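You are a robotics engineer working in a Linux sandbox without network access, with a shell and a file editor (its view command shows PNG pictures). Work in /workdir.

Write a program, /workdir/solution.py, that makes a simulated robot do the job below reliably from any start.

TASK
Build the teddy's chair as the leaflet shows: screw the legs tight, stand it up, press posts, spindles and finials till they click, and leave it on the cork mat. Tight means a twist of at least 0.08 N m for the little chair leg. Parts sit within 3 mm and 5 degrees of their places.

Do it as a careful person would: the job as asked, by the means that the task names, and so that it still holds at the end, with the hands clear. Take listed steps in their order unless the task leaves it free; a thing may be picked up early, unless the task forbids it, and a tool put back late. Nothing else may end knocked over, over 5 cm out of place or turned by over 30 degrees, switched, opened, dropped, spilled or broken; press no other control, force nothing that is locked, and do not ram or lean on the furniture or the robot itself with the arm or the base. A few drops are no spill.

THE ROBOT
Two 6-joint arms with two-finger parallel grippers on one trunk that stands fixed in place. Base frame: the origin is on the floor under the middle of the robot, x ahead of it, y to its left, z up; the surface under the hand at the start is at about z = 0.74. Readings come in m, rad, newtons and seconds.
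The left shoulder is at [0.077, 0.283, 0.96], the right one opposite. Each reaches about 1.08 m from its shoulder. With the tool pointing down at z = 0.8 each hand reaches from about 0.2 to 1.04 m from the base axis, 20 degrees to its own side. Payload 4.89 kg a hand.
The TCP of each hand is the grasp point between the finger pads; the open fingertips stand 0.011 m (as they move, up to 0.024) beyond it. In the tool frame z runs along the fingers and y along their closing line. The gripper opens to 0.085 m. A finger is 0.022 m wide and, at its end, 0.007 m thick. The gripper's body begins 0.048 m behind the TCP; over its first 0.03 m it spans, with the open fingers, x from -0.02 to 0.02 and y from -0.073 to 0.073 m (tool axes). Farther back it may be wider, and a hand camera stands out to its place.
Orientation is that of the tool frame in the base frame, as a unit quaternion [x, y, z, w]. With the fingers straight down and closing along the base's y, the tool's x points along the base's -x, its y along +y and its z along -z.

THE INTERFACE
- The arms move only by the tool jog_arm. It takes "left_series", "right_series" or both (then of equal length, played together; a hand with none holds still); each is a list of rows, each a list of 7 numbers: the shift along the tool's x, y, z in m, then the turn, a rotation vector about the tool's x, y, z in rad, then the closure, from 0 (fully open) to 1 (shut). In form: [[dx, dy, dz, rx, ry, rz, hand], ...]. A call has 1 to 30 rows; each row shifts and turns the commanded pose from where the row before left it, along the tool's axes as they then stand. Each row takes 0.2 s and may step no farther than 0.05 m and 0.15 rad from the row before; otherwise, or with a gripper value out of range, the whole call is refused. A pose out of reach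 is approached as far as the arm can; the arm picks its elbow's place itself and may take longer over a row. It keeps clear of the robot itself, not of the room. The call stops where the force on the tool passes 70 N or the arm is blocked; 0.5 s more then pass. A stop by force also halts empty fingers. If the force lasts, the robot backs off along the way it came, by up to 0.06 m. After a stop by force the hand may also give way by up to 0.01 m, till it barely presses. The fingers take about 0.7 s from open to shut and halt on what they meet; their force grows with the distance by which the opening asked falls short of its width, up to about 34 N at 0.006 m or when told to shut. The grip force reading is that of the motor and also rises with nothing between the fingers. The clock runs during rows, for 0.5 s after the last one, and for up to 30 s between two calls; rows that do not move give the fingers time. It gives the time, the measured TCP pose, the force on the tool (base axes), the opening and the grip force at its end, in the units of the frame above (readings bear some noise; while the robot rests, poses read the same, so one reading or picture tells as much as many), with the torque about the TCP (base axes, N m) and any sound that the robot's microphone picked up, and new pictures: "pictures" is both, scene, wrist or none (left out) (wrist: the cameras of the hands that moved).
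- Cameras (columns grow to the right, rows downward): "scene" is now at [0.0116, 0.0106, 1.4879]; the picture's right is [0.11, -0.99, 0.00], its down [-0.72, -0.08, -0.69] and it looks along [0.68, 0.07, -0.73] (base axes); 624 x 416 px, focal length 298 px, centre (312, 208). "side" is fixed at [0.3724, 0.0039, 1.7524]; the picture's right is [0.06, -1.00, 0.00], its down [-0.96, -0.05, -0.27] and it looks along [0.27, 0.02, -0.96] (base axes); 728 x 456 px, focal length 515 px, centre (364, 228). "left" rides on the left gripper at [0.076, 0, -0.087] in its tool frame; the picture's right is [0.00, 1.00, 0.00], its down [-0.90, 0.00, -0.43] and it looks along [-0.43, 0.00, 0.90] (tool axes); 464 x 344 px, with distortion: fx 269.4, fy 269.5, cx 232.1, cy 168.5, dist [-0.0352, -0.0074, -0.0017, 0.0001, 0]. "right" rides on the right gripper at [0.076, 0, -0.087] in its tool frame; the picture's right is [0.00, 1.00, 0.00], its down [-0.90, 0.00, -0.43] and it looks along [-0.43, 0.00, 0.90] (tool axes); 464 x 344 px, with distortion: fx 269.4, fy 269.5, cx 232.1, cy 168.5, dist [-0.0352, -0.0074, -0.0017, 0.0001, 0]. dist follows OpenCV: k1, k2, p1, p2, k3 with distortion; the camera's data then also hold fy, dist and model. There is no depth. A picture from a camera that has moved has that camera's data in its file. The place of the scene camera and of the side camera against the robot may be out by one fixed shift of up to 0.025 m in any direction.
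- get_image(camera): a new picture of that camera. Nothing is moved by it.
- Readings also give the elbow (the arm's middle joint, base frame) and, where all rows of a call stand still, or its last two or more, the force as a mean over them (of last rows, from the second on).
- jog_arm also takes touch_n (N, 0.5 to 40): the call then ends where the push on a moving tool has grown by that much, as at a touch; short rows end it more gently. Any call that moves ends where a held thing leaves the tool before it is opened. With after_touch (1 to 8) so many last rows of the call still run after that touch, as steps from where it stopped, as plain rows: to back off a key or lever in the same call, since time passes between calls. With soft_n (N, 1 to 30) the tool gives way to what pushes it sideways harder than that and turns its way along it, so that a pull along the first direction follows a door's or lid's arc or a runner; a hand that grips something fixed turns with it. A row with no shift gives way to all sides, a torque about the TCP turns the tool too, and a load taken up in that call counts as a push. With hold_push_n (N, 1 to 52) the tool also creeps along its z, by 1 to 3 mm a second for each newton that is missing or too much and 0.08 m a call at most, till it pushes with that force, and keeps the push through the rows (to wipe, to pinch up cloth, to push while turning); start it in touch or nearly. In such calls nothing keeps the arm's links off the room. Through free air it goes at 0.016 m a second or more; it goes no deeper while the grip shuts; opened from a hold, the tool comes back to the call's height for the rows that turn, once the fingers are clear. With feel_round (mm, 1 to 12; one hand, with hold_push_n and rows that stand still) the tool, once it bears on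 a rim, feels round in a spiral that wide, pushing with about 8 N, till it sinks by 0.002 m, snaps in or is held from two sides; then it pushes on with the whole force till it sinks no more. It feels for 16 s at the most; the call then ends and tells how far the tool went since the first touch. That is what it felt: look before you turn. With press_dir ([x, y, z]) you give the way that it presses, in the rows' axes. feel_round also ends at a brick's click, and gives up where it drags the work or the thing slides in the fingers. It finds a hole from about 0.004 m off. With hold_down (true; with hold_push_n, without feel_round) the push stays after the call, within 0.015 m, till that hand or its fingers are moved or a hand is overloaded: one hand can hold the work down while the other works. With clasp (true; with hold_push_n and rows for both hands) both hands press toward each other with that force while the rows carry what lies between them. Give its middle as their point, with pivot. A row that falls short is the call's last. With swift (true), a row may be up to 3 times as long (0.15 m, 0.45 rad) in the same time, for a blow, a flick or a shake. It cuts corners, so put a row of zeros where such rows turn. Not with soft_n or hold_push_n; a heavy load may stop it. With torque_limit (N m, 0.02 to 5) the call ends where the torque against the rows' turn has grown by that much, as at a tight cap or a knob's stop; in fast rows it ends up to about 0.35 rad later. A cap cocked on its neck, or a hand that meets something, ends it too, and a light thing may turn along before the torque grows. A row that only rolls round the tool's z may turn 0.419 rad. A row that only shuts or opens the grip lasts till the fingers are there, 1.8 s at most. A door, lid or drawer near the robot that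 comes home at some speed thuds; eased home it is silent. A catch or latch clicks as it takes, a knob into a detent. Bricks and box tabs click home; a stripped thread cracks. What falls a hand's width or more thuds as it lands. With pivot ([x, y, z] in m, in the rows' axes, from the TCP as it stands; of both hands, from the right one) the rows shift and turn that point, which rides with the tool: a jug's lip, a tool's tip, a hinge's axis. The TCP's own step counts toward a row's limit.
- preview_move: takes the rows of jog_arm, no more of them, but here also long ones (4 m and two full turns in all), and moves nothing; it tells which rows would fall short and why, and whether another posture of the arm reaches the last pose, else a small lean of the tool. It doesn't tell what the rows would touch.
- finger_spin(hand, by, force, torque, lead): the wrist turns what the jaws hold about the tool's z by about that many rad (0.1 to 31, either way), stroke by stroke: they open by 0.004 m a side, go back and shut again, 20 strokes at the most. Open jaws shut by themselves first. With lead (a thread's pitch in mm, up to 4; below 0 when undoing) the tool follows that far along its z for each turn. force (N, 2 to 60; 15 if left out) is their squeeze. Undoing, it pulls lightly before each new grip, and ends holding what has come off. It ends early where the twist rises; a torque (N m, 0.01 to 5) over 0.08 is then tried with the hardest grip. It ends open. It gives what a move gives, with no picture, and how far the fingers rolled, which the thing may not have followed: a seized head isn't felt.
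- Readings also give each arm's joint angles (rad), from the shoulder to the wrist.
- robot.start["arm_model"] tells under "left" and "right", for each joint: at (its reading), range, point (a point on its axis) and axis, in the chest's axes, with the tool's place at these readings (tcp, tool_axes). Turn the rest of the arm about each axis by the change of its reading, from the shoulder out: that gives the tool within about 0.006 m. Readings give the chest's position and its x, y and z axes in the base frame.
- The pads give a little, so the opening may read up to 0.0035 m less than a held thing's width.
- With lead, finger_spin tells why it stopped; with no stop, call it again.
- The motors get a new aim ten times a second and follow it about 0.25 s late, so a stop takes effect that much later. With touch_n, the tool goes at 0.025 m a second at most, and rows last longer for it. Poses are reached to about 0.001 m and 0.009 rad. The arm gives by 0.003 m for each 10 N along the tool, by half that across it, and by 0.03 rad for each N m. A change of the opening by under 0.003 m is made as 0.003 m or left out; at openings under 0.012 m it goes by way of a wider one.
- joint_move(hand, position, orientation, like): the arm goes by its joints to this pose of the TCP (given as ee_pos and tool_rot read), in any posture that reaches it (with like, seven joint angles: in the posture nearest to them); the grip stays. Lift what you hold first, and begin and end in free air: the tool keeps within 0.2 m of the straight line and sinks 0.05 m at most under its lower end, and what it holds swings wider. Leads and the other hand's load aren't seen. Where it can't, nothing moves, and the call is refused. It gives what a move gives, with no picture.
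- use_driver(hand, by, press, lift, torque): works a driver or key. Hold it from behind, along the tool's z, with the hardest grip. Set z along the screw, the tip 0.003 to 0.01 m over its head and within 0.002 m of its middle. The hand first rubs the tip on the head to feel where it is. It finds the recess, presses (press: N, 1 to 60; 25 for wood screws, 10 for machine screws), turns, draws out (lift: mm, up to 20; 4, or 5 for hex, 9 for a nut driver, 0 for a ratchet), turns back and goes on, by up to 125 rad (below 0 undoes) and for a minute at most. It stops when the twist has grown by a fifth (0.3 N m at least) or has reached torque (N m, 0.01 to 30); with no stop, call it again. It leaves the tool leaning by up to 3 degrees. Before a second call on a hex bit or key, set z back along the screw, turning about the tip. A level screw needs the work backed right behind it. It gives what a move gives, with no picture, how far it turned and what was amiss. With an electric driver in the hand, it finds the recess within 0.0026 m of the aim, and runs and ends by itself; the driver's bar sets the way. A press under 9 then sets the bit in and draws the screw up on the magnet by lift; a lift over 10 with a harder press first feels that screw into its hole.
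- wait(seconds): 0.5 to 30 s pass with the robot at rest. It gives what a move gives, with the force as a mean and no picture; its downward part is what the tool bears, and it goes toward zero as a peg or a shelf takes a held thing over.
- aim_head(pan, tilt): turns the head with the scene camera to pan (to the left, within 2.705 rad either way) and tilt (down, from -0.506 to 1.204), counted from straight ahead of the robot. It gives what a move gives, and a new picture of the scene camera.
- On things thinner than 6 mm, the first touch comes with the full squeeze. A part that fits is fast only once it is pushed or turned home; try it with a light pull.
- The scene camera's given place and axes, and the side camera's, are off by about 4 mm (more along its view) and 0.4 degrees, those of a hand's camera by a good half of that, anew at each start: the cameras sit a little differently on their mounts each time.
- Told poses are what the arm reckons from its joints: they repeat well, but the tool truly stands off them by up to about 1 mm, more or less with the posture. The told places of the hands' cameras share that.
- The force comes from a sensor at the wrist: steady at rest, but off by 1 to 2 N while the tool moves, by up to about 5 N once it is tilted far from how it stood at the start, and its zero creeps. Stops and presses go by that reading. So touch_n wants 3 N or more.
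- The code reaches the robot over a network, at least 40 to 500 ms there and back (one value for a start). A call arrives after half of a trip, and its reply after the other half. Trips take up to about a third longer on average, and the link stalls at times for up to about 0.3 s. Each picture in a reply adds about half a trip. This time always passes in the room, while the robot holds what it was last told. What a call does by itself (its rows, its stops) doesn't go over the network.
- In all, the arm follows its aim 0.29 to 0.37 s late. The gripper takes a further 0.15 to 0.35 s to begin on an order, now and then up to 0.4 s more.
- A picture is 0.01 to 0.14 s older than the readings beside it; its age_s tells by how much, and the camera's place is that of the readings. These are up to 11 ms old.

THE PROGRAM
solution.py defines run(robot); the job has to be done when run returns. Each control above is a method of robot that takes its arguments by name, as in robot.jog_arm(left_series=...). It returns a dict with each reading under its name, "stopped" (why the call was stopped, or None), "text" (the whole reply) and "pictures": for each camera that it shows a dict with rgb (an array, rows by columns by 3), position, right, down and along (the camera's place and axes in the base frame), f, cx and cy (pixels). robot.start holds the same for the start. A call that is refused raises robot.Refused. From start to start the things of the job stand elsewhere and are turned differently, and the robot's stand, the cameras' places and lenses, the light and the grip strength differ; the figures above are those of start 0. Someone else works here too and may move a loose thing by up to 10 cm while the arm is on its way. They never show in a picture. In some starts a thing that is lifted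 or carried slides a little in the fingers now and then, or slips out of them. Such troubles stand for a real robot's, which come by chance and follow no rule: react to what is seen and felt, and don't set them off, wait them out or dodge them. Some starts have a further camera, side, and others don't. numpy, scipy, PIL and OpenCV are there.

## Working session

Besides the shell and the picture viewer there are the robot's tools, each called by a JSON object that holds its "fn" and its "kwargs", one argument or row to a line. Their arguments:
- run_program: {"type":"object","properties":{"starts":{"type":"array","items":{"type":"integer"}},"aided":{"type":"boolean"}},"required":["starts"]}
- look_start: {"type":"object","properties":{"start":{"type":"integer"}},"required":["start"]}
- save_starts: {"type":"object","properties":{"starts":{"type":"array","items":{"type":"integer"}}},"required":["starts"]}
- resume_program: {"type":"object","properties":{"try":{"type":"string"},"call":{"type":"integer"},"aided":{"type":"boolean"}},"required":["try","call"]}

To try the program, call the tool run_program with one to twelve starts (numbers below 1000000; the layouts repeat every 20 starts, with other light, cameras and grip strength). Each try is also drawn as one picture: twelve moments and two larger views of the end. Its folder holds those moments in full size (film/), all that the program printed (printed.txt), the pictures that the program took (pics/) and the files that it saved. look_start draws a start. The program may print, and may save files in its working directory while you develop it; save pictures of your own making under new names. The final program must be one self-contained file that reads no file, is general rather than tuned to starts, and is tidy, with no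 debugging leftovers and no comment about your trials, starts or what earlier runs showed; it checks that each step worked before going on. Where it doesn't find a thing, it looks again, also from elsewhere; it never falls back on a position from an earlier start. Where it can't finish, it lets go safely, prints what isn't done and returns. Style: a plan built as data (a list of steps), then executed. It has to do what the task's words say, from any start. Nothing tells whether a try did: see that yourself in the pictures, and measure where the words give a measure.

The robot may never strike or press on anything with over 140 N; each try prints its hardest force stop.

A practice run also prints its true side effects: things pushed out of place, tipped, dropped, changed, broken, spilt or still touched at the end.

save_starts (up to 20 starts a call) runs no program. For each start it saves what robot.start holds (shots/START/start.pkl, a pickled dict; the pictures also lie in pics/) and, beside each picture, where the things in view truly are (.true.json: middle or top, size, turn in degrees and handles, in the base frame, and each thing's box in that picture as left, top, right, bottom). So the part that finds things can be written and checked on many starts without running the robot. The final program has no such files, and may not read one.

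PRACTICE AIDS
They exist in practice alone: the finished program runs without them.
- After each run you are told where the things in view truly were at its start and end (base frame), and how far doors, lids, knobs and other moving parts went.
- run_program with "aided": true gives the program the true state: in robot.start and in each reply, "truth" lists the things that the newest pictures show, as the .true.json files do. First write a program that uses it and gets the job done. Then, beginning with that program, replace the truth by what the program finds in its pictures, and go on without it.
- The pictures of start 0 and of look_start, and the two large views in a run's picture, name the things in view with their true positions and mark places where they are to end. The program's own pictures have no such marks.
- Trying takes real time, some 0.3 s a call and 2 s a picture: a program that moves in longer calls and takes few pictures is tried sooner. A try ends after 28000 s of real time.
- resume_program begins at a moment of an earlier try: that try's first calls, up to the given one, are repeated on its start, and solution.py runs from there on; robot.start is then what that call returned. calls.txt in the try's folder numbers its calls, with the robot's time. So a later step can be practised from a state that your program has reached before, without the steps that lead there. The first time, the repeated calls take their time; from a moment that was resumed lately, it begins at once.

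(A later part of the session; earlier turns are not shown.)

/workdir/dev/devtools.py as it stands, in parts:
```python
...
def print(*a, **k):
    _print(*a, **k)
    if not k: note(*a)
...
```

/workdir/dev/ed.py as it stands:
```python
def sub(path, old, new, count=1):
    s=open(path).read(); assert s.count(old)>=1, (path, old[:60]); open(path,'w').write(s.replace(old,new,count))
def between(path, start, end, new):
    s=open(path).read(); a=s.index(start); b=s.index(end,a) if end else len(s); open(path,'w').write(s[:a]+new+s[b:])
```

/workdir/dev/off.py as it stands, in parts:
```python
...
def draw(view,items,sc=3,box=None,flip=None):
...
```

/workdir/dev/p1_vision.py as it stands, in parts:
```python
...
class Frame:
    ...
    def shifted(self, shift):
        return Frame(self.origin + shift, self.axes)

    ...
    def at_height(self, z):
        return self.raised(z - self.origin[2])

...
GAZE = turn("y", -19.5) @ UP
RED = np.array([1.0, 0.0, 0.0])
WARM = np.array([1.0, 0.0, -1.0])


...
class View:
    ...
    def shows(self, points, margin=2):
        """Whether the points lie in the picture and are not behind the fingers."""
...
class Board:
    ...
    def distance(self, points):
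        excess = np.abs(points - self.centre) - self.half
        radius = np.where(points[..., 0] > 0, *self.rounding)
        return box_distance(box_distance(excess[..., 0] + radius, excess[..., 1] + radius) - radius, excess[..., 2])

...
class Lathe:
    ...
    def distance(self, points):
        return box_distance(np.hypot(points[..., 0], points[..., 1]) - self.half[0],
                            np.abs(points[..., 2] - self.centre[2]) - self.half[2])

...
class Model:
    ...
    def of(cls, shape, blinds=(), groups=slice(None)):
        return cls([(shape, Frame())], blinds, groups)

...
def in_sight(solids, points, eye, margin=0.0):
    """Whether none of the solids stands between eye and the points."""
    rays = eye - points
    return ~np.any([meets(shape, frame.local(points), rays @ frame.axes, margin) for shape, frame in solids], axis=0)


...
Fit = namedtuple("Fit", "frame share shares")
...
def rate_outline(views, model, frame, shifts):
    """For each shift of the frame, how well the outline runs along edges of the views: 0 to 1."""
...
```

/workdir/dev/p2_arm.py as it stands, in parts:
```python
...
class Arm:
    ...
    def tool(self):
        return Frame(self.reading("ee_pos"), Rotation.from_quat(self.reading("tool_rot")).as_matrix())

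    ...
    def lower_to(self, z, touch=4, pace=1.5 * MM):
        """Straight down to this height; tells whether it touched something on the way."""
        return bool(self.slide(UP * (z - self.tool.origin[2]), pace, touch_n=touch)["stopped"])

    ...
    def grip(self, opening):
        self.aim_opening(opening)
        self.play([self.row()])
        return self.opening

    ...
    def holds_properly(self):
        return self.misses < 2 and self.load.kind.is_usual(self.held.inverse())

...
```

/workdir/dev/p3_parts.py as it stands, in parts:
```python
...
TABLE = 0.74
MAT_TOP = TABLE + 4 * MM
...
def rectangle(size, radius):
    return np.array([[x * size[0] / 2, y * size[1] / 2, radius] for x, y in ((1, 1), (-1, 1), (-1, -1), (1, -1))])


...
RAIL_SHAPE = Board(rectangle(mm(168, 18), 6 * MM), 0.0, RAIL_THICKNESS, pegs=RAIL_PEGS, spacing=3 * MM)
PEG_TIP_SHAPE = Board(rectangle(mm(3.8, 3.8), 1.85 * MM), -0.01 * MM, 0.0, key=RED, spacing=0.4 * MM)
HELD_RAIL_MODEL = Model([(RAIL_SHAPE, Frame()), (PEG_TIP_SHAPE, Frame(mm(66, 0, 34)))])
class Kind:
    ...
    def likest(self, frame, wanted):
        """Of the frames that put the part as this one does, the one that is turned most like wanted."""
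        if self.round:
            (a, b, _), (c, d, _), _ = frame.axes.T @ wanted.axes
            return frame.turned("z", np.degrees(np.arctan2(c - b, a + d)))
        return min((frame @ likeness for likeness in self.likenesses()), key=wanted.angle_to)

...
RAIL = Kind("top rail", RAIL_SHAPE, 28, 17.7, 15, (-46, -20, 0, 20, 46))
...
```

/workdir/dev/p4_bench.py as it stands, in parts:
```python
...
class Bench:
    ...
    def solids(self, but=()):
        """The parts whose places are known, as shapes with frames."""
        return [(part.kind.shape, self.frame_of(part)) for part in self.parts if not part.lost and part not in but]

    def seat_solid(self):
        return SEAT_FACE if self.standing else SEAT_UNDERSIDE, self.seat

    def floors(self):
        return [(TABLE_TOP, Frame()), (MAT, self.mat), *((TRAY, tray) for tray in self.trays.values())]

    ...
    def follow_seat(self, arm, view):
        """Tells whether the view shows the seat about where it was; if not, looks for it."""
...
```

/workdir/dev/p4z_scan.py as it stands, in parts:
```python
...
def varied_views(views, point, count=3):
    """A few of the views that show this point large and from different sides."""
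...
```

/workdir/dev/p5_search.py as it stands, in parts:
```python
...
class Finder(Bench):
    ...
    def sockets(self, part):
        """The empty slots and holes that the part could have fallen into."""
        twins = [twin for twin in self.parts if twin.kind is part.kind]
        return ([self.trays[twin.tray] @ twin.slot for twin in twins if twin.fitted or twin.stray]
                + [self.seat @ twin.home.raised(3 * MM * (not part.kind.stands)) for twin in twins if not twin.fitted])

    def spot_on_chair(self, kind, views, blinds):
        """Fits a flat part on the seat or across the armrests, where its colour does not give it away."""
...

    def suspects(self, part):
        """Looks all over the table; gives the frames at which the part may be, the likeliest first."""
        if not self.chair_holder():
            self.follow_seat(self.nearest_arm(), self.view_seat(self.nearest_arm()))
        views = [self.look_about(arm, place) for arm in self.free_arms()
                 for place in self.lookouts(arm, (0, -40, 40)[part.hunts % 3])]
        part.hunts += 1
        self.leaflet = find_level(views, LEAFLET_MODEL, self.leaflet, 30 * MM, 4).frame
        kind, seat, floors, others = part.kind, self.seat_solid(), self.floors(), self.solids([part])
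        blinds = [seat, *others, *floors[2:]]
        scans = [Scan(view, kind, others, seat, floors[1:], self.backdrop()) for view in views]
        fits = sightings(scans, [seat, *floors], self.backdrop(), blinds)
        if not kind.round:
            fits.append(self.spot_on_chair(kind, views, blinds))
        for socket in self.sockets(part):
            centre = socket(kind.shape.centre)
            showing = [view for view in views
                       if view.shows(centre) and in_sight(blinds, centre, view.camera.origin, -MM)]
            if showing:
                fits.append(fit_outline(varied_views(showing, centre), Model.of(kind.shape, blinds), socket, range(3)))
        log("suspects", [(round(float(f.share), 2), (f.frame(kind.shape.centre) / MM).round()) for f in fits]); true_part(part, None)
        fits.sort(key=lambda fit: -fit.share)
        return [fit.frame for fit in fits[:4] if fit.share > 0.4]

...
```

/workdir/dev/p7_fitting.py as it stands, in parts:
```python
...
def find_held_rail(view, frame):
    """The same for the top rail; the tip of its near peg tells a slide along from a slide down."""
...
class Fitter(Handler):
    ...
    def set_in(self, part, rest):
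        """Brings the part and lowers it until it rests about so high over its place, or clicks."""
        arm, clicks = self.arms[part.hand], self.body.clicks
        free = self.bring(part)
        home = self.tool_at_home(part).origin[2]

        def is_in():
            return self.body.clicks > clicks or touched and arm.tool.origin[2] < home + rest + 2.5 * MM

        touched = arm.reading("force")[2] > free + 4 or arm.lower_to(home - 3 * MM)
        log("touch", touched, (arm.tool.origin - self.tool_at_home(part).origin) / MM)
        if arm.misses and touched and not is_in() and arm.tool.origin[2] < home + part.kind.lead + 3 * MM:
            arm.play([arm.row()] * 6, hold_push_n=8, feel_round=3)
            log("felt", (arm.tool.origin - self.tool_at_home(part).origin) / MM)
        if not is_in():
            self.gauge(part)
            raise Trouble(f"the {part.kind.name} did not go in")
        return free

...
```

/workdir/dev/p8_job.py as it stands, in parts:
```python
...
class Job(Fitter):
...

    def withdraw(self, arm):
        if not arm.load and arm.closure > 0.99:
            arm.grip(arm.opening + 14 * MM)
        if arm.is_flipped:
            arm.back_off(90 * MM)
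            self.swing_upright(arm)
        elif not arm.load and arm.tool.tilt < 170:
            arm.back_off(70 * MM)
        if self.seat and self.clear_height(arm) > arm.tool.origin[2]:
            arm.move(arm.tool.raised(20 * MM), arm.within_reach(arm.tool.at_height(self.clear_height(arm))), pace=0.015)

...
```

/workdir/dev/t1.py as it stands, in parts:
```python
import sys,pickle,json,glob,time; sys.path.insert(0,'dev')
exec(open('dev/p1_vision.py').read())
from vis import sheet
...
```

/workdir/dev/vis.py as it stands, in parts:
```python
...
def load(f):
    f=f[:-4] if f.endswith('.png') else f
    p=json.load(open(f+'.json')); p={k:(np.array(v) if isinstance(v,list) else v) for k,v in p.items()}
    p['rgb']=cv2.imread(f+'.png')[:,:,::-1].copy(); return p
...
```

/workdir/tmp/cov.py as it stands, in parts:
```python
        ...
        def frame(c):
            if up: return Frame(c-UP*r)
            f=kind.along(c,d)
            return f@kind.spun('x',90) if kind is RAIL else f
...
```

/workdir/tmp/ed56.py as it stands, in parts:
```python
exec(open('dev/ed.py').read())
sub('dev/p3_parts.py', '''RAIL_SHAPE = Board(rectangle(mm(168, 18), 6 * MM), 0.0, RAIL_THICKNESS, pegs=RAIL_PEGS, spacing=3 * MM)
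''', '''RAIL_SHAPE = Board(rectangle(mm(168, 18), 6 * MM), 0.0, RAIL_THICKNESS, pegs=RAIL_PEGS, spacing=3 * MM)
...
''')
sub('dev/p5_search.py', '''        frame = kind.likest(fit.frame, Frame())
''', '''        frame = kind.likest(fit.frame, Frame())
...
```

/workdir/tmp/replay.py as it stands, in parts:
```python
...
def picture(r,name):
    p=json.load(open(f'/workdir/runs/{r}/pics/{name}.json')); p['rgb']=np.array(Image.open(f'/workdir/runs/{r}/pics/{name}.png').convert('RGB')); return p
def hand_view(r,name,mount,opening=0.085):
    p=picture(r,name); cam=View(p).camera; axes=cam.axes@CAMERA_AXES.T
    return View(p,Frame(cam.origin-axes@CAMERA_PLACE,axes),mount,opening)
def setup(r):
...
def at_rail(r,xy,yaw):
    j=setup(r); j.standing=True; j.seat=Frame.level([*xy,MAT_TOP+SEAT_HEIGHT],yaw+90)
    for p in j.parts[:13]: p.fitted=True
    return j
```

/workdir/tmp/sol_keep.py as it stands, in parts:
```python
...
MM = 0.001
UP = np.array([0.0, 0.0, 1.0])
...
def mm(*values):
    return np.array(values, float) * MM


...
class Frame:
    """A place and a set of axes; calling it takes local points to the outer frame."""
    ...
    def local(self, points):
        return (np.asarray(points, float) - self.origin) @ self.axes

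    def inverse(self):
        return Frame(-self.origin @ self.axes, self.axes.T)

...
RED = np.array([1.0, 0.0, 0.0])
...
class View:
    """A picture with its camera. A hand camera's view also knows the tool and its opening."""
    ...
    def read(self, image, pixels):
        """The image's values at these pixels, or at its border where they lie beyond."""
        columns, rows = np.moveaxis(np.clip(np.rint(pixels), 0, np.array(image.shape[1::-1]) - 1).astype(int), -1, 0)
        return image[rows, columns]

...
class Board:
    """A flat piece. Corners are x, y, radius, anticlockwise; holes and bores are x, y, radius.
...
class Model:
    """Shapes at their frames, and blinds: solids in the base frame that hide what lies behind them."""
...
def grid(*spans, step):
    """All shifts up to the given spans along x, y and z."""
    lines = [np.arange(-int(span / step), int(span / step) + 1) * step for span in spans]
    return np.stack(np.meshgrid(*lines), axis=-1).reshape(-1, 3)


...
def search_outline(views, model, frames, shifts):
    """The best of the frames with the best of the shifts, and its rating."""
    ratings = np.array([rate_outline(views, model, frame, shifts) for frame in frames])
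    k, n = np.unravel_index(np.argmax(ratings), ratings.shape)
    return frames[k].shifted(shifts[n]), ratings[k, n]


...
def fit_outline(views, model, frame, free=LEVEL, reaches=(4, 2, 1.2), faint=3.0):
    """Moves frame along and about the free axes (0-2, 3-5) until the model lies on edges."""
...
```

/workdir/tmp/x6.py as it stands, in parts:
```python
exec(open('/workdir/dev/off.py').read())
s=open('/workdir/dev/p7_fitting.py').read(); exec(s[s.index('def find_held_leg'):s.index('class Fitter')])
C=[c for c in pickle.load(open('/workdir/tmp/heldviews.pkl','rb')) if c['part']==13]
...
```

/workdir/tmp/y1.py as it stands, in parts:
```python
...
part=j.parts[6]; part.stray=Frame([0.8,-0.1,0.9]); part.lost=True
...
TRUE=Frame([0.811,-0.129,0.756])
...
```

```bash
cd /workdir && cat tmp/held_views.py | head -60; for s in 77 79 80; do ls runs/056_start$s/pics/*.png | xargs -n1 basename | sed 's/.png//' | sort -n | tail -32 | tr '\n' ' '; echo; done
```

```text
# collect hover views with a round load and the true offset
exec(open('/workdir/dev/off.py').read())
import re
P=kit(); out=[]
for rn in sorted(glob.glob('/workdir/runs/022_*')):
    rn=rn.split('/')[-1]
    for f in sorted(glob.glob(f'/workdir/runs/{rn}/v*.pkl')):
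        d=pickle.load(open(f,'rb')); s=d['state'][d['side']]
        if not s['load']: continue
        k=s['load'][1]; kind=P[k].kind
        if not kind.round: continue
        tool=Frame(*d['tool']); held=F(s['held']); fr=tool@held; c=fr(kind.shape.centre)
        T=[t for t in d['truth'] if t['name'].split()[-1]==kind.name.split()[-1] and np.linalg.norm(np.array(t.get('centre',t.get('top')))-c)<0.05]
        if not T: continue
        t=min(T,key=lambda t:np.linalg.norm(np.array(t['centre'])-c))
        out.append((rn,int(f[-8:-4]),k,fr.local(np.array(t['centre']))-kind.shape.centre,t['tilt']))
pickle.dump(out,open('/workdir/tmp/held.pkl','wb'))
for o in out: print(o[0],o[1],P[o[2]].kind.name,(o[3]/MM).round(1),o[4])
276_right 284_right 296_right 303_right 315_right 324_right 339_right 346_right 360_left 367_left 376_left 407_left 415_left 420_left 450_right 457_right 479_right 486_right 500_right 506_right 517_right 525_right 547_right 550_right 562_right 573_left 580_left 593_left 601_left 612_left 615_right 617_right 
283_right 285_right 287_right 293_right 307_right 314_right 324_right 331_right 344_right 351_right 363_left 371_left 378_left 408_left 418_left 422_left 441_right 449_right 459_right 466_right 481_right 488_right 505_right 514_right 525_right 537_left 544_left 555_left 562_left 581_left 583_left 585_left 
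310_right 323_right 330_right 342_right 352_right 366_left 372_left 381_left 409_left 416_left 420_left 446_right 453_right 465_right 471_right 484_right 491_right 502_right 511_right 526_right 529_right 541_right 556_right 559_right 573_right 584_left 591_left 603_left 609_left 620_left 622_left 624_left 
```

```bash
cd /workdir && cat > tmp/y2.py <<'EOF'
exec(open('/workdir/tmp/replay.py').read())
def trace(*a): pass
_log=log
ims=[]
for r,xy,yaw,names in (('056_start77',(0.655,-0.08),95,'547 550 562'),('056_start79',(0.741,0.025),95,'514 525'),('056_start80',(0.684,0.078),70,'526 529 573')):
    log=lambda *a:None
    j=at_rail(r,xy,yaw); log=_log
    for n in names.split():
        v=hand_view(r,n+'_right',j.right.mount,0.0177)
        f0=v.tool@RAIL.grip.inverse()
        print(r,n,'tool',v.tool)
        f=find_held_rail(v,f0)
        if f is not None:
            print('   rot',np.degrees(Rotation.from_matrix(f0.axes.T@f.axes).as_rotvec()))
            j.right.load,j.right.held=j.parts[13],v.tool.inverse()@f
            j.follow_seat(j.right,v); j.right.load=None
        ims.append(draw(v,[(HELD_RAIL_MODEL,f or f0)],2,flip=False)[:,220:710])
cv2.imwrite('tmp/a.png',np.vstack([np.hstack(ims[:4]),np.hstack(ims[4:8])]))
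EOF
timeout 570 python3 tmp/y2.py 2>&1 | cut -c1-200 | tail -40
```

```text
056_start77 547 tool [ 690.1 -566.5  842.5] mm, yaw 29.74, tilt 165.13
held 0.23 [0.32 0.57 0.18 0.  ] [-27.43   0.48 -14.61] 1.3262702196948954
056_start77 550 tool [ 659.2 -555.1  844.6] mm, yaw -89.89, tilt 155.11
held 0.27 [0.36 0.   0.32 0.  ] [-26.36  -2.02  -1.05] 2.378559025455029
056_start77 562 tool [ 595.6  -83.4 1078.8] mm, yaw 94.43, tilt 179.59
held 0.86 [0.88 0.85 0.36 1.  ] [0.39 0.02 1.13] 0.030319556955921066
   rot [ 0.   -0.02  0.02]
seat 0.5 0.69 [653.3 -79.3 887. ] mm, yaw -175.39, tilt 0.00 [ 1.65 -0.8   0.  ]
056_start79 514 tool [ 681.7   21.3 1077.1] mm, yaw 95.22, tilt 179.89
held 0.84 [0.86 0.63 0.31 1.  ] [ 0.52 -0.08 -1.49] 0.23162292194933595
   rot [-0.    0.23 -0.05]
seat 0.48 0.62 [738.8  25.4 887. ] mm, yaw -174.42, tilt 0.00 [ 2.19 -0.56  0.  ]
056_start79 525 tool [ 682.    20.5 1077.7] mm, yaw 95.71, tilt 179.80
held 0.83 [0.81 0.72 0.31 1.  ] [ 0.56 -0.02 -1.4 ] 0.25361403250484327
   rot [0.   0.25 0.01]
seat 0.5 0.64 [739.   25.1 887. ] mm, yaw -174.32, tilt 0.00 [-0.22  0.25  0.  ]
056_start80 526 tool [ 691.4 -417.8  842.3] mm, yaw 29.69, tilt 164.89
held 0.3 [0.29 0.57 0.06 0.28] [  3.4    0.54 -12.71] 5.353280680793308
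056_start80 529 tool [ 659.6 -406.6  845.2] mm, yaw -90.03, tilt 155.03
held 0.29 [0.21 0.   0.26 0.39] [-15.14  -1.63   2.39] 1.9411908643298947
056_start80 573 tool [ 628.7   97.  1076.2] mm, yaw 69.88, tilt 179.72
held 0.74 [0.94 0.09 0.31 0.53] [0.3  0.06 1.67] 0.12818696354977374
   rot [-0.    0.02 -0.13]
seat 0.45 0.65 [683.   77.2 887. ] mm, yaw 159.64, tilt 0.00 [0.69 1.14 0.  ]
```

View /workdir/tmp/a.png

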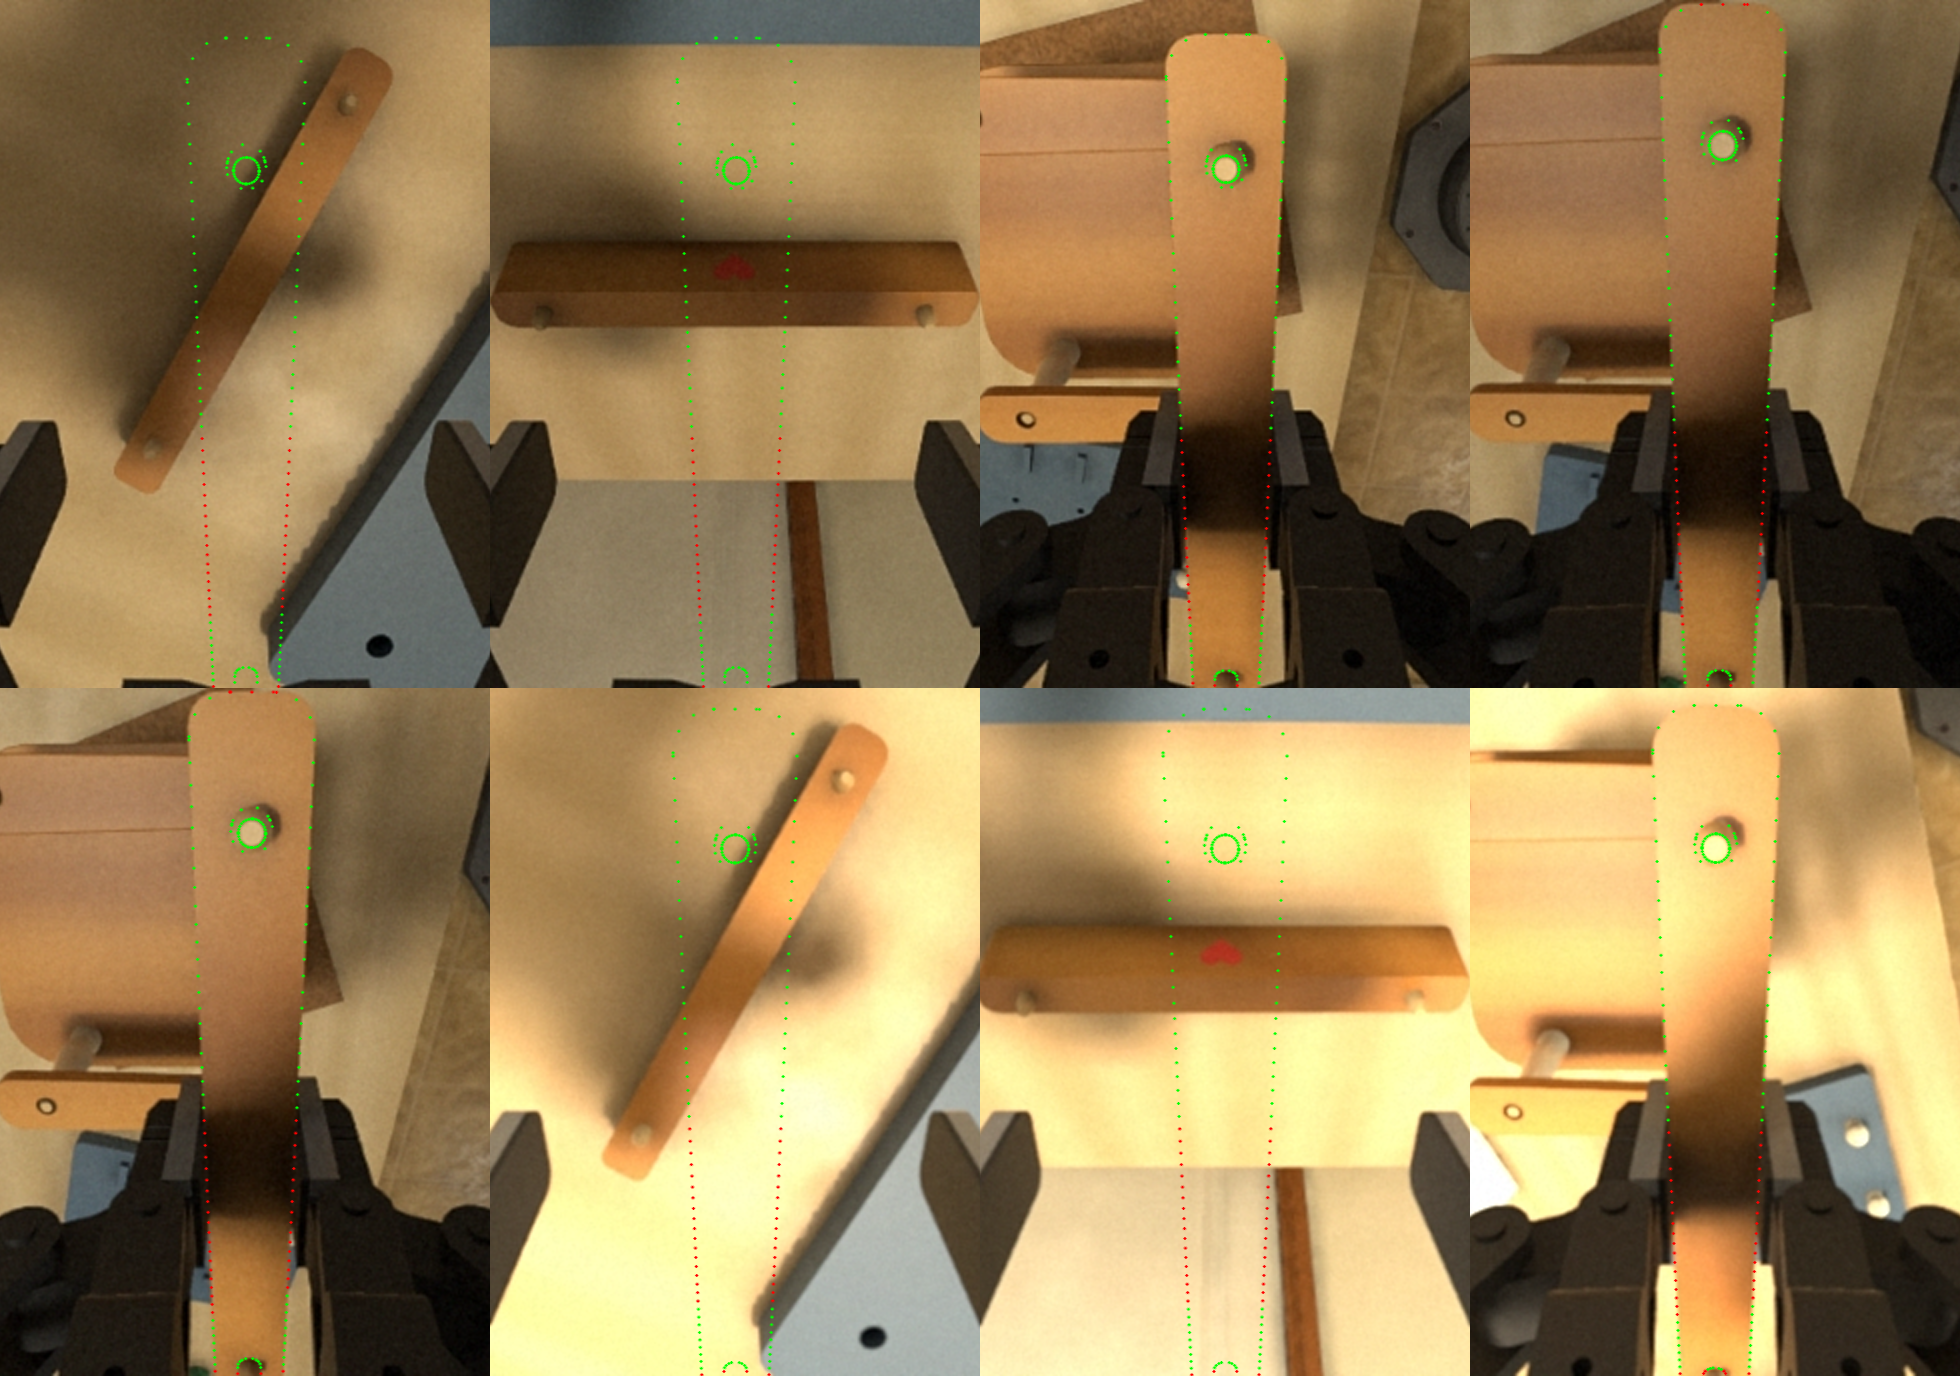

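```bash
cd /workdir && cat > tmp/y3.py <<'EOF'
exec(open('/workdir/tmp/replay.py').read())
def trace(*a): pass
log=lambda *a:None
out=[]
for s in sys.argv[1:]:
    r=f'056_start{s}'; j=setup(r)
    for f in sorted(glob.glob(f'runs/{r}/pics/*_right.json'),key=lambda f:int(os.path.basename(f).split('_')[0])):
        n=os.path.basename(f)[:-5]
        if int(n.split('_')[0])<400: continue
        v=hand_view(r,n,j.right.mount,0.0177)
        if 1.068<v.tool.origin[2]<1.09 and v.tool.tilt>177 and abs(v.tool.origin[1])<0.2:
            f0=RAIL.grip.inverse()
            out.append(dict(run=r,n=n,part=13,picture=picture(r,n),tool=(v.tool.origin,v.tool.axes),mount=(j.right.mount.origin,j.right.mount.axes),opening=0.0177,held=(f0.origin,f0.axes),true=''))
pickle.dump(out,open(f'tmp/held056_{sys.argv[1]}.pkl','wb')); print([(c['run'],c['n']) for c in out])
EOF
(timeout 560 python3 tmp/y3.py 70 71 72 73 74 > tmp/o1.txt 2>&1 &) ; timeout 560 python3 tmp/y3.py 75 76 77 79 80; sleep 20; cat tmp/o1.txt
```

```text
[('056_start75', '506_right'), ('056_start76', '499_right'), ('056_start77', '525_right'), ('056_start77', '562_right'), ('056_start79', '514_right'), ('056_start79', '525_right'), ('056_start80', '511_right'), ('056_start80', '541_right'), ('056_start80', '573_right')]
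```

```bash
cd /workdir && sleep 45; cat tmp/o1.txt; cat > tmp/y4.py <<'EOF'
exec(open('/workdir/dev/off.py').read())
C=[c for c in pickle.load(open('/workdir/tmp/heldviews.pkl','rb')) if c['part']==13]
N=[c for f in sorted(glob.glob('tmp/held056_*.pkl')) for c in pickle.load(open(f,'rb'))]
def view(c): return View(c['picture'],Frame(*c['tool']),Frame(*c['mount']),c['opening'])
def fit_rail(v,frame,key):
    model=Model([(RAIL_SHAPE,Frame()),(Board(rectangle(mm(3.8,3.8),1.85*MM),-0.01*MM,0.0,key=key,spacing=0.4*MM),Frame(mm(66,0,34)))])
    shifts = grid(28 * MM, 0, 12 * MM, step=0.8 * MM) - UP * 8 * MM
    start, _ = search_outline([v], model, [frame], shifts @ frame.axes.T)
    return fit_outline([v], model, start, (0, 1, 2, 4, 5), (2, 1.5, 1, 0.8))
KEYS=dict(red=RED,blue=np.array([0,0,1.]),grey=np.ones(3)/1.7)
if __name__=='__main__':
  for c in N+[c for c in C if c['n'] in (819,1028)]:
    v=view(c); f0=RAIL.likest(v.tool@Frame(*c['held']),v.tool@RAIL.grip.inverse())
    print(c['run'][-2:],c['n'],end=' ')
    for name,key in KEYS.items():
        fit=fit_rail(v,f0,key)
        print('|',name,fit.shares[[0,-1]],f0.local(fit.frame.origin)/MM,np.degrees(Rotation.from_matrix(f0.axes.T@fit.frame.axes).as_rotvec())[1:],end=' ')
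    print()
  for name,key in KEYS.items():
    R=[]
    for c in C:
        if c['n'] in (819,1028): continue
        v=view(c); f0=RAIL.likest(v.tool@Frame(*c['held']),v.tool@RAIL.grip.inverse()); a=fit_rail(v,f0,key); b=fit_rail(v,f0,RED)
        R.append([*a.shares[[0,-1]],*np.abs(b.frame.local(a.frame.origin)/MM)])
    print(name,'min shares',np.min(R,0)[:2],'max diff',np.max(R,0)[2:])
EOF
python3 tmp/y4.py
```

```text
75 506_right | red [0.91 1.  ] [-0.    0.12 -0.83] [-0.11  0.09] | blue [0.91 1.  ] [ 0.01  0.12 -0.81] [-0.13  0.09] | grey [0.91 1.  ] [ 0.    0.12 -0.82] [-0.12  0.09] 
76 499_right | red [0.79 1.  ] [-1.3  -0.06 -0.79] [ 0.39 -0.04] | blue [0.79 1.  ] [-1.3  -0.06 -0.78] [ 0.38 -0.03] | grey [0.79 1.  ] [-1.3  -0.06 -0.78] [ 0.39 -0.04] 
77 525_right | red [0.88 1.  ] [ 0.1   0.08 -6.37] [ 0.1  -0.01] | blue [0.88 1.  ] [ 0.11  0.08 -6.35] [ 0.07 -0.01] | grey [0.88 1.  ] [ 0.11  0.08 -6.35] [ 0.08 -0.01] 
77 562_right | red [0.88 1.  ] [0.39 0.02 1.13] [-0.02  0.02] | blue [0.88 1.  ] [0.39 0.02 1.14] [-0.04  0.02] | grey [0.88 1.  ] [0.39 0.02 1.13] [-0.03  0.02] 
79 514_right | red [0.86 1.  ] [ 0.52 -0.08 -1.49] [ 0.23 -0.05] | blue [0.84 1.  ] [ 0.51 -0.08 -1.51] [ 0.24 -0.05] | grey [0.86 1.  ] [ 0.52 -0.08 -1.5 ] [ 0.24 -0.05] 
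79 525_right | red [0.81 1.  ] [ 0.56 -0.02 -1.4 ] [0.25 0.01] | blue [0.81 1.  ] [ 0.56 -0.02 -1.4 ] [0.26 0.01] | grey [0.81 1.  ] [ 0.56 -0.02 -1.4 ] [0.26 0.01] 
80 511_right | red [0.85 0.31] [-0.64  0.01 -0.64] [0.04 0.31] | blue [0.85 1.  ] [-0.65  0.01 -0.62] [-0.01  0.3 ] | grey [0.85 1.  ] [-0.63  0.02 -0.56] [-0.06  0.31] 
80 541_right | red [0.83 0.39] [-0.37  0.05  0.26] [ 0.01 -0.13] | blue [0.83 1.  ] [-0.39  0.05  0.23] [-0.   -0.14] | grey [0.83 0.94] [-0.38  0.05  0.29] [-0.03 -0.14] 
80 573_right | red [0.94 0.53] [0.3  0.06 1.67] [ 0.02 -0.13] | blue [0.95 1.  ] [0.22 0.07 1.54] [ 0.09 -0.13] | grey [0.95 1.  ] [0.24 0.06 1.58] [ 0.07 -0.14] 
23 819 | red [0.75 0.  ] [-9.1  -0.21 -9.33] [-0.13  0.47] | blue [0.63 0.19] [-8.35 -0.21 -9.2 ] [0.42 0.44] | grey [0.63 0.19] [-8.29 -0.2  -9.22] [0.28 0.45] 
52 1028 | red [0.25 0.19] [-10.96  -0.06 -16.37] [-0.54  0.1 ] | blue [0.33 0.25] [-11.88   0.14 -18.33] [0.96 0.22] | grey [0.3  0.19] [-11.    -0.02 -16.37] [-0.52  0.13] 
red min shares [0.71 0.67] max diff [0. 0. 0.]
blue min shares [0.71 0.69] max diff [0.05 0.   0.06]
grey min shares [0.71 0.67] max diff [0.04 0.   0.05]
```

```bash
cd /workdir && python3 - <<'EOF'
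for s,back in ((75,95),(76,95),(77,125),(79,100)):
    L=[l.split() for l in open(f'runs/056_start{s}/calls.txt')]
    t=[float(l[1]) for l in L]
    print(s,' '.join(f"{L[k][0]}:{t[k]-t[k-1]:.1f}{'w' if L[k][3]=='wait' else ''}" for k in range(len(L)-back+20,len(L)-back+68)))
EOF
grep -h "touch\|felt\|gauge" runs/04[89]_*/log.txt runs/05[12]_*/log.txt 2>/dev/null | grep -i "felt\|gauge" | head -20; cat tmp/o1.txt
```

```text
75 431:1.8 432:6.1 433:1.0 434:1.3 435:5.0 436:1.0 437:0.9 438:3.4 439:2.0 440:1.1 441:1.0 442:1.4 443:1.5 444:6.8 445:1.7 446:1.0 447:1.5 448:2.4 449:1.5 450:1.8 451:7.0 452:2.7 453:1.0 454:1.5 455:1.9 456:3.9 457:2.0 458:1.2 459:0.9 460:1.4 461:1.2 462:3.5 463:4.2 464:0.9 465:1.5 466:2.4 467:1.6 468:1.7 469:5.6 470:0.9 471:1.5 472:1.9 473:2.9 474:1.9 475:2.0 476:1.3 477:1.0 478:1.0
76 427:6.4 428:1.0 429:1.4 430:5.0 431:1.0 432:3.4 433:2.0 434:1.4 435:0.9 436:1.4 437:1.6 438:6.7 439:1.4 440:1.0 441:1.5 442:2.4 443:1.3 444:1.8 445:6.9 446:3.2 447:1.0 448:1.4 449:2.0 450:1.0 451:4.2 452:1.9 453:1.2 454:1.0 455:1.6 456:1.1 457:3.4 458:4.0 459:1.0 460:1.5 461:2.6 462:0.9 463:1.6 464:1.8 465:5.7 466:1.0 467:1.7 468:1.9 469:2.9 470:2.0 471:1.1 472:1.0 473:1.0 474:1.4
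77 457:2.1 458:1.3 459:1.0 460:1.5 461:1.6 462:6.9 463:1.8 464:1.0 465:1.7 466:2.7 467:1.6 468:1.8 469:7.0 470:2.1 471:1.1 472:1.5 473:2.1 474:1.0 475:4.1 476:2.6 477:1.5 478:3.8 479:1.7w 480:1.6w 481:3.3 482:6.9 483:4.6 484:6.9 485:2.0 486:1.0 487:3.5 488:1.4 489:1.2 490:7.0 491:3.7 492:1.0 493:6.9 494:1.5 495:1.0 496:5.0 497:3.3 498:3.3 499:1.4 500:1.6 501:1.1 502:6.0 503:7.1 504:6.9
79 454:1.7 455:0.9 456:1.4 457:2.3 458:0.9 459:1.3 460:1.7 461:6.9 462:2.3 463:0.9 464:1.3 465:1.9 466:3.9 467:2.5 468:1.3 469:3.8 470:1.5w 471:1.6w 472:3.1 473:2.4 474:0.9 475:1.4 476:1.9 477:3.8 478:1.9 479:0.9 480:0.9 481:0.9 482:1.6 483:1.1 484:3.7 485:3.9 486:0.9 487:1.4 488:2.5 489:1.5 490:1.7 491:6.2 492:0.9 493:1.3 494:1.9 495:2.8 496:1.9 497:1.1 498:0.9 499:0.9 500:1.3 501:1.1
#651 t=1551.7 gauge -5.243398624187545
#783 t=1884.3 gauge 6.800677803940891
#797 t=1910.1 gauge -0.20024377029725926
#187 t=437.5 gauge 40.79949968591545
#643 t=1542.9 gauge 45.80453098899817
#48 t=120.1 gauge 8.899493437500183
#704 t=1818.9 gauge -51.23800184197091
#485 t=1013.7 gauge 44.80002425464169
#1182 t=3055.8 gauge -1.685098567851817
[('056_start70', '530_right'), ('056_start71', '579_right'), ('056_start71', '606_right'), ('056_start72', '521_right'), ('056_start73', '522_right'), ('056_start74', '493_right')]
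```

```bash
cd /workdir && cat > tmp/ed57.py <<'EOF'
exec(open('dev/ed.py').read())
sub('dev/p1_vision.py', '''RED = np.array([1.0, 0.0, 0.0])
''', '''RED = np.array([1.0, 0.0, 0.0])
BLUE = np.array([0.0, 0.0, 1.0])
''')
sub('dev/p3_parts.py', '''-0.01 * MM, 0.0, key=RED, spacing=0.4 * MM)''', '''-0.01 * MM, 0.0, key=BLUE, spacing=0.4 * MM)''')
sub('dev/p7_fitting.py', '''arm.lower_to(home - 3 * MM)''', '''arm.lower_to(home - 5 * MM)''')
sub('dev/p8_job.py', '''    def withdraw(self, arm):
''', '''    def withdraw(self, arm):
        """Takes a hand up out of the way; one that still holds its part properly stays low to try again."""
        if arm.load and arm.holds_properly():
            return
''')
sub('dev/p5_search.py', '''    def suspects(self, part):''', '''    def spot_on_end(self, part, views, blinds):
        """Fits a turned part that has landed on its foot, about below where it was lost."""
        shape = part.kind.shape
        frame = Frame(part.stray(shape.centre)).at_height((TABLE + MAT_TOP) / 2 - shape.bottom)
        centre, shifts = frame(shape.centre), grid(80 * MM, 80 * MM, 0, step=2 * MM)
        room = np.min([solid.distance(at.local(centre + shifts)) for solid, at in blinds], axis=0)
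        ratings = rate_outline(views, Model.of(shape), frame, shifts) * (room > part.kind.girth)
        shift = shifts[np.argmax(ratings)]
        return self.fit_upright(views, shape, frame.shifted(shift), blinds)

    @staticmethod
    def fit_upright(views, shape, frame, blinds):
        """Fits a shape near this frame, without turning it, in the views that show it."""
        centre = frame(shape.centre)
        showing = [view for view in views if view.shows(centre) and in_sight(blinds, centre, view.camera.origin, -MM)]
        if not showing:
            return Fit(frame, 0.0, ())
        return fit_outline(varied_views(showing, centre), Model.of(shape, blinds), frame, range(3))

    def suspects(self, part):''')
between('dev/p5_search.py', '''        if not kind.round:
            fits.append(self.spot_on_chair''', '''        log("suspects"''', '''        fits.append(self.spot_on_end(part, views, blinds) if kind.round else self.spot_on_chair(kind, views, blinds))
        fits += [self.fit_upright(views, kind.shape, socket, blinds) for socket in self.sockets(part)]
''')
EOF
python3 tmp/ed57.py && cat > tmp/y5.py <<'EOF'
exec(open('/workdir/tmp/y1.py').read().split("if __name__")[0])
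H=['358_left 360_left 362_left 364_left 367_left 369_left 372_right 374_right 376_right 378_right 380_right 382_right','405_left 407_left 409_left 411_left 413_left 415_left 418_right 420_right 422_right 424_right 426_right 428_right','446_left 448_left 450_left 453_left 455_left 457_left 460_right 462_right 464_right 466_right 468_right 470_right']
blinds=[j.seat_solid(),*j.solids([part]),*j.floors()[2:]]
for names in H:
    views=[hand_view(r,n,j.arms[n.split('_')[1]].mount) for n in names.split()]
    for off in ((0,0),(-10,40),(-30,70),(20,-40)):
        part.stray=Frame(TRUE.origin+mm(*off,120)); t=time.time()
        fit=j.spot_on_end(part,views,blinds)
        print(off,fit.frame,round(fit.share,2),round(time.time()-t,1))
EOF
python3 tmp/y5.py 2>&1 | tail -13
```

```text
True [703.3 -70.3 887. ] mm, yaw 166.42, tilt 0.00
(0, 0) [ 810.1 -129.5  757.8] mm, yaw -0.00, tilt 0.00 0.82 1.2
(-10, 40) [ 810.1 -129.5  757.8] mm, yaw -0.00, tilt 0.00 0.82 0.5
(-30, 70) [ 810.1 -129.5  757.8] mm, yaw -0.00, tilt 0.00 0.82 0.6
(20, -40) [ 810.1 -129.5  757.8] mm, yaw -0.00, tilt 0.00 0.82 0.5
(0, 0) [ 811.7 -128.5  753.5] mm, yaw -0.00, tilt 0.00 0.54 1.0
(-10, 40) [ 811.7 -128.5  753.5] mm, yaw -0.00, tilt 0.00 0.54 0.5
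(-30, 70) [ 811.7 -128.5  753.5] mm, yaw -0.00, tilt 0.00 0.54 0.5
(20, -40) [ 811.7 -128.5  753.5] mm, yaw -0.00, tilt 0.00 0.54 0.5
(0, 0) [ 802.8 -135.6  754.2] mm, yaw -0.00, tilt 0.00 0.51 1.0
(-10, 40) [808.5 -37.2 751.5] mm, yaw -0.00, tilt 0.00 0.48 0.5
(-30, 70) [808.5 -37.2 751.5] mm, yaw -0.00, tilt 0.00 0.48 0.5
(20, -40) [ 797.8 -139.3  757.3] mm, yaw -0.00, tilt 0.00 0.41 0.5
```

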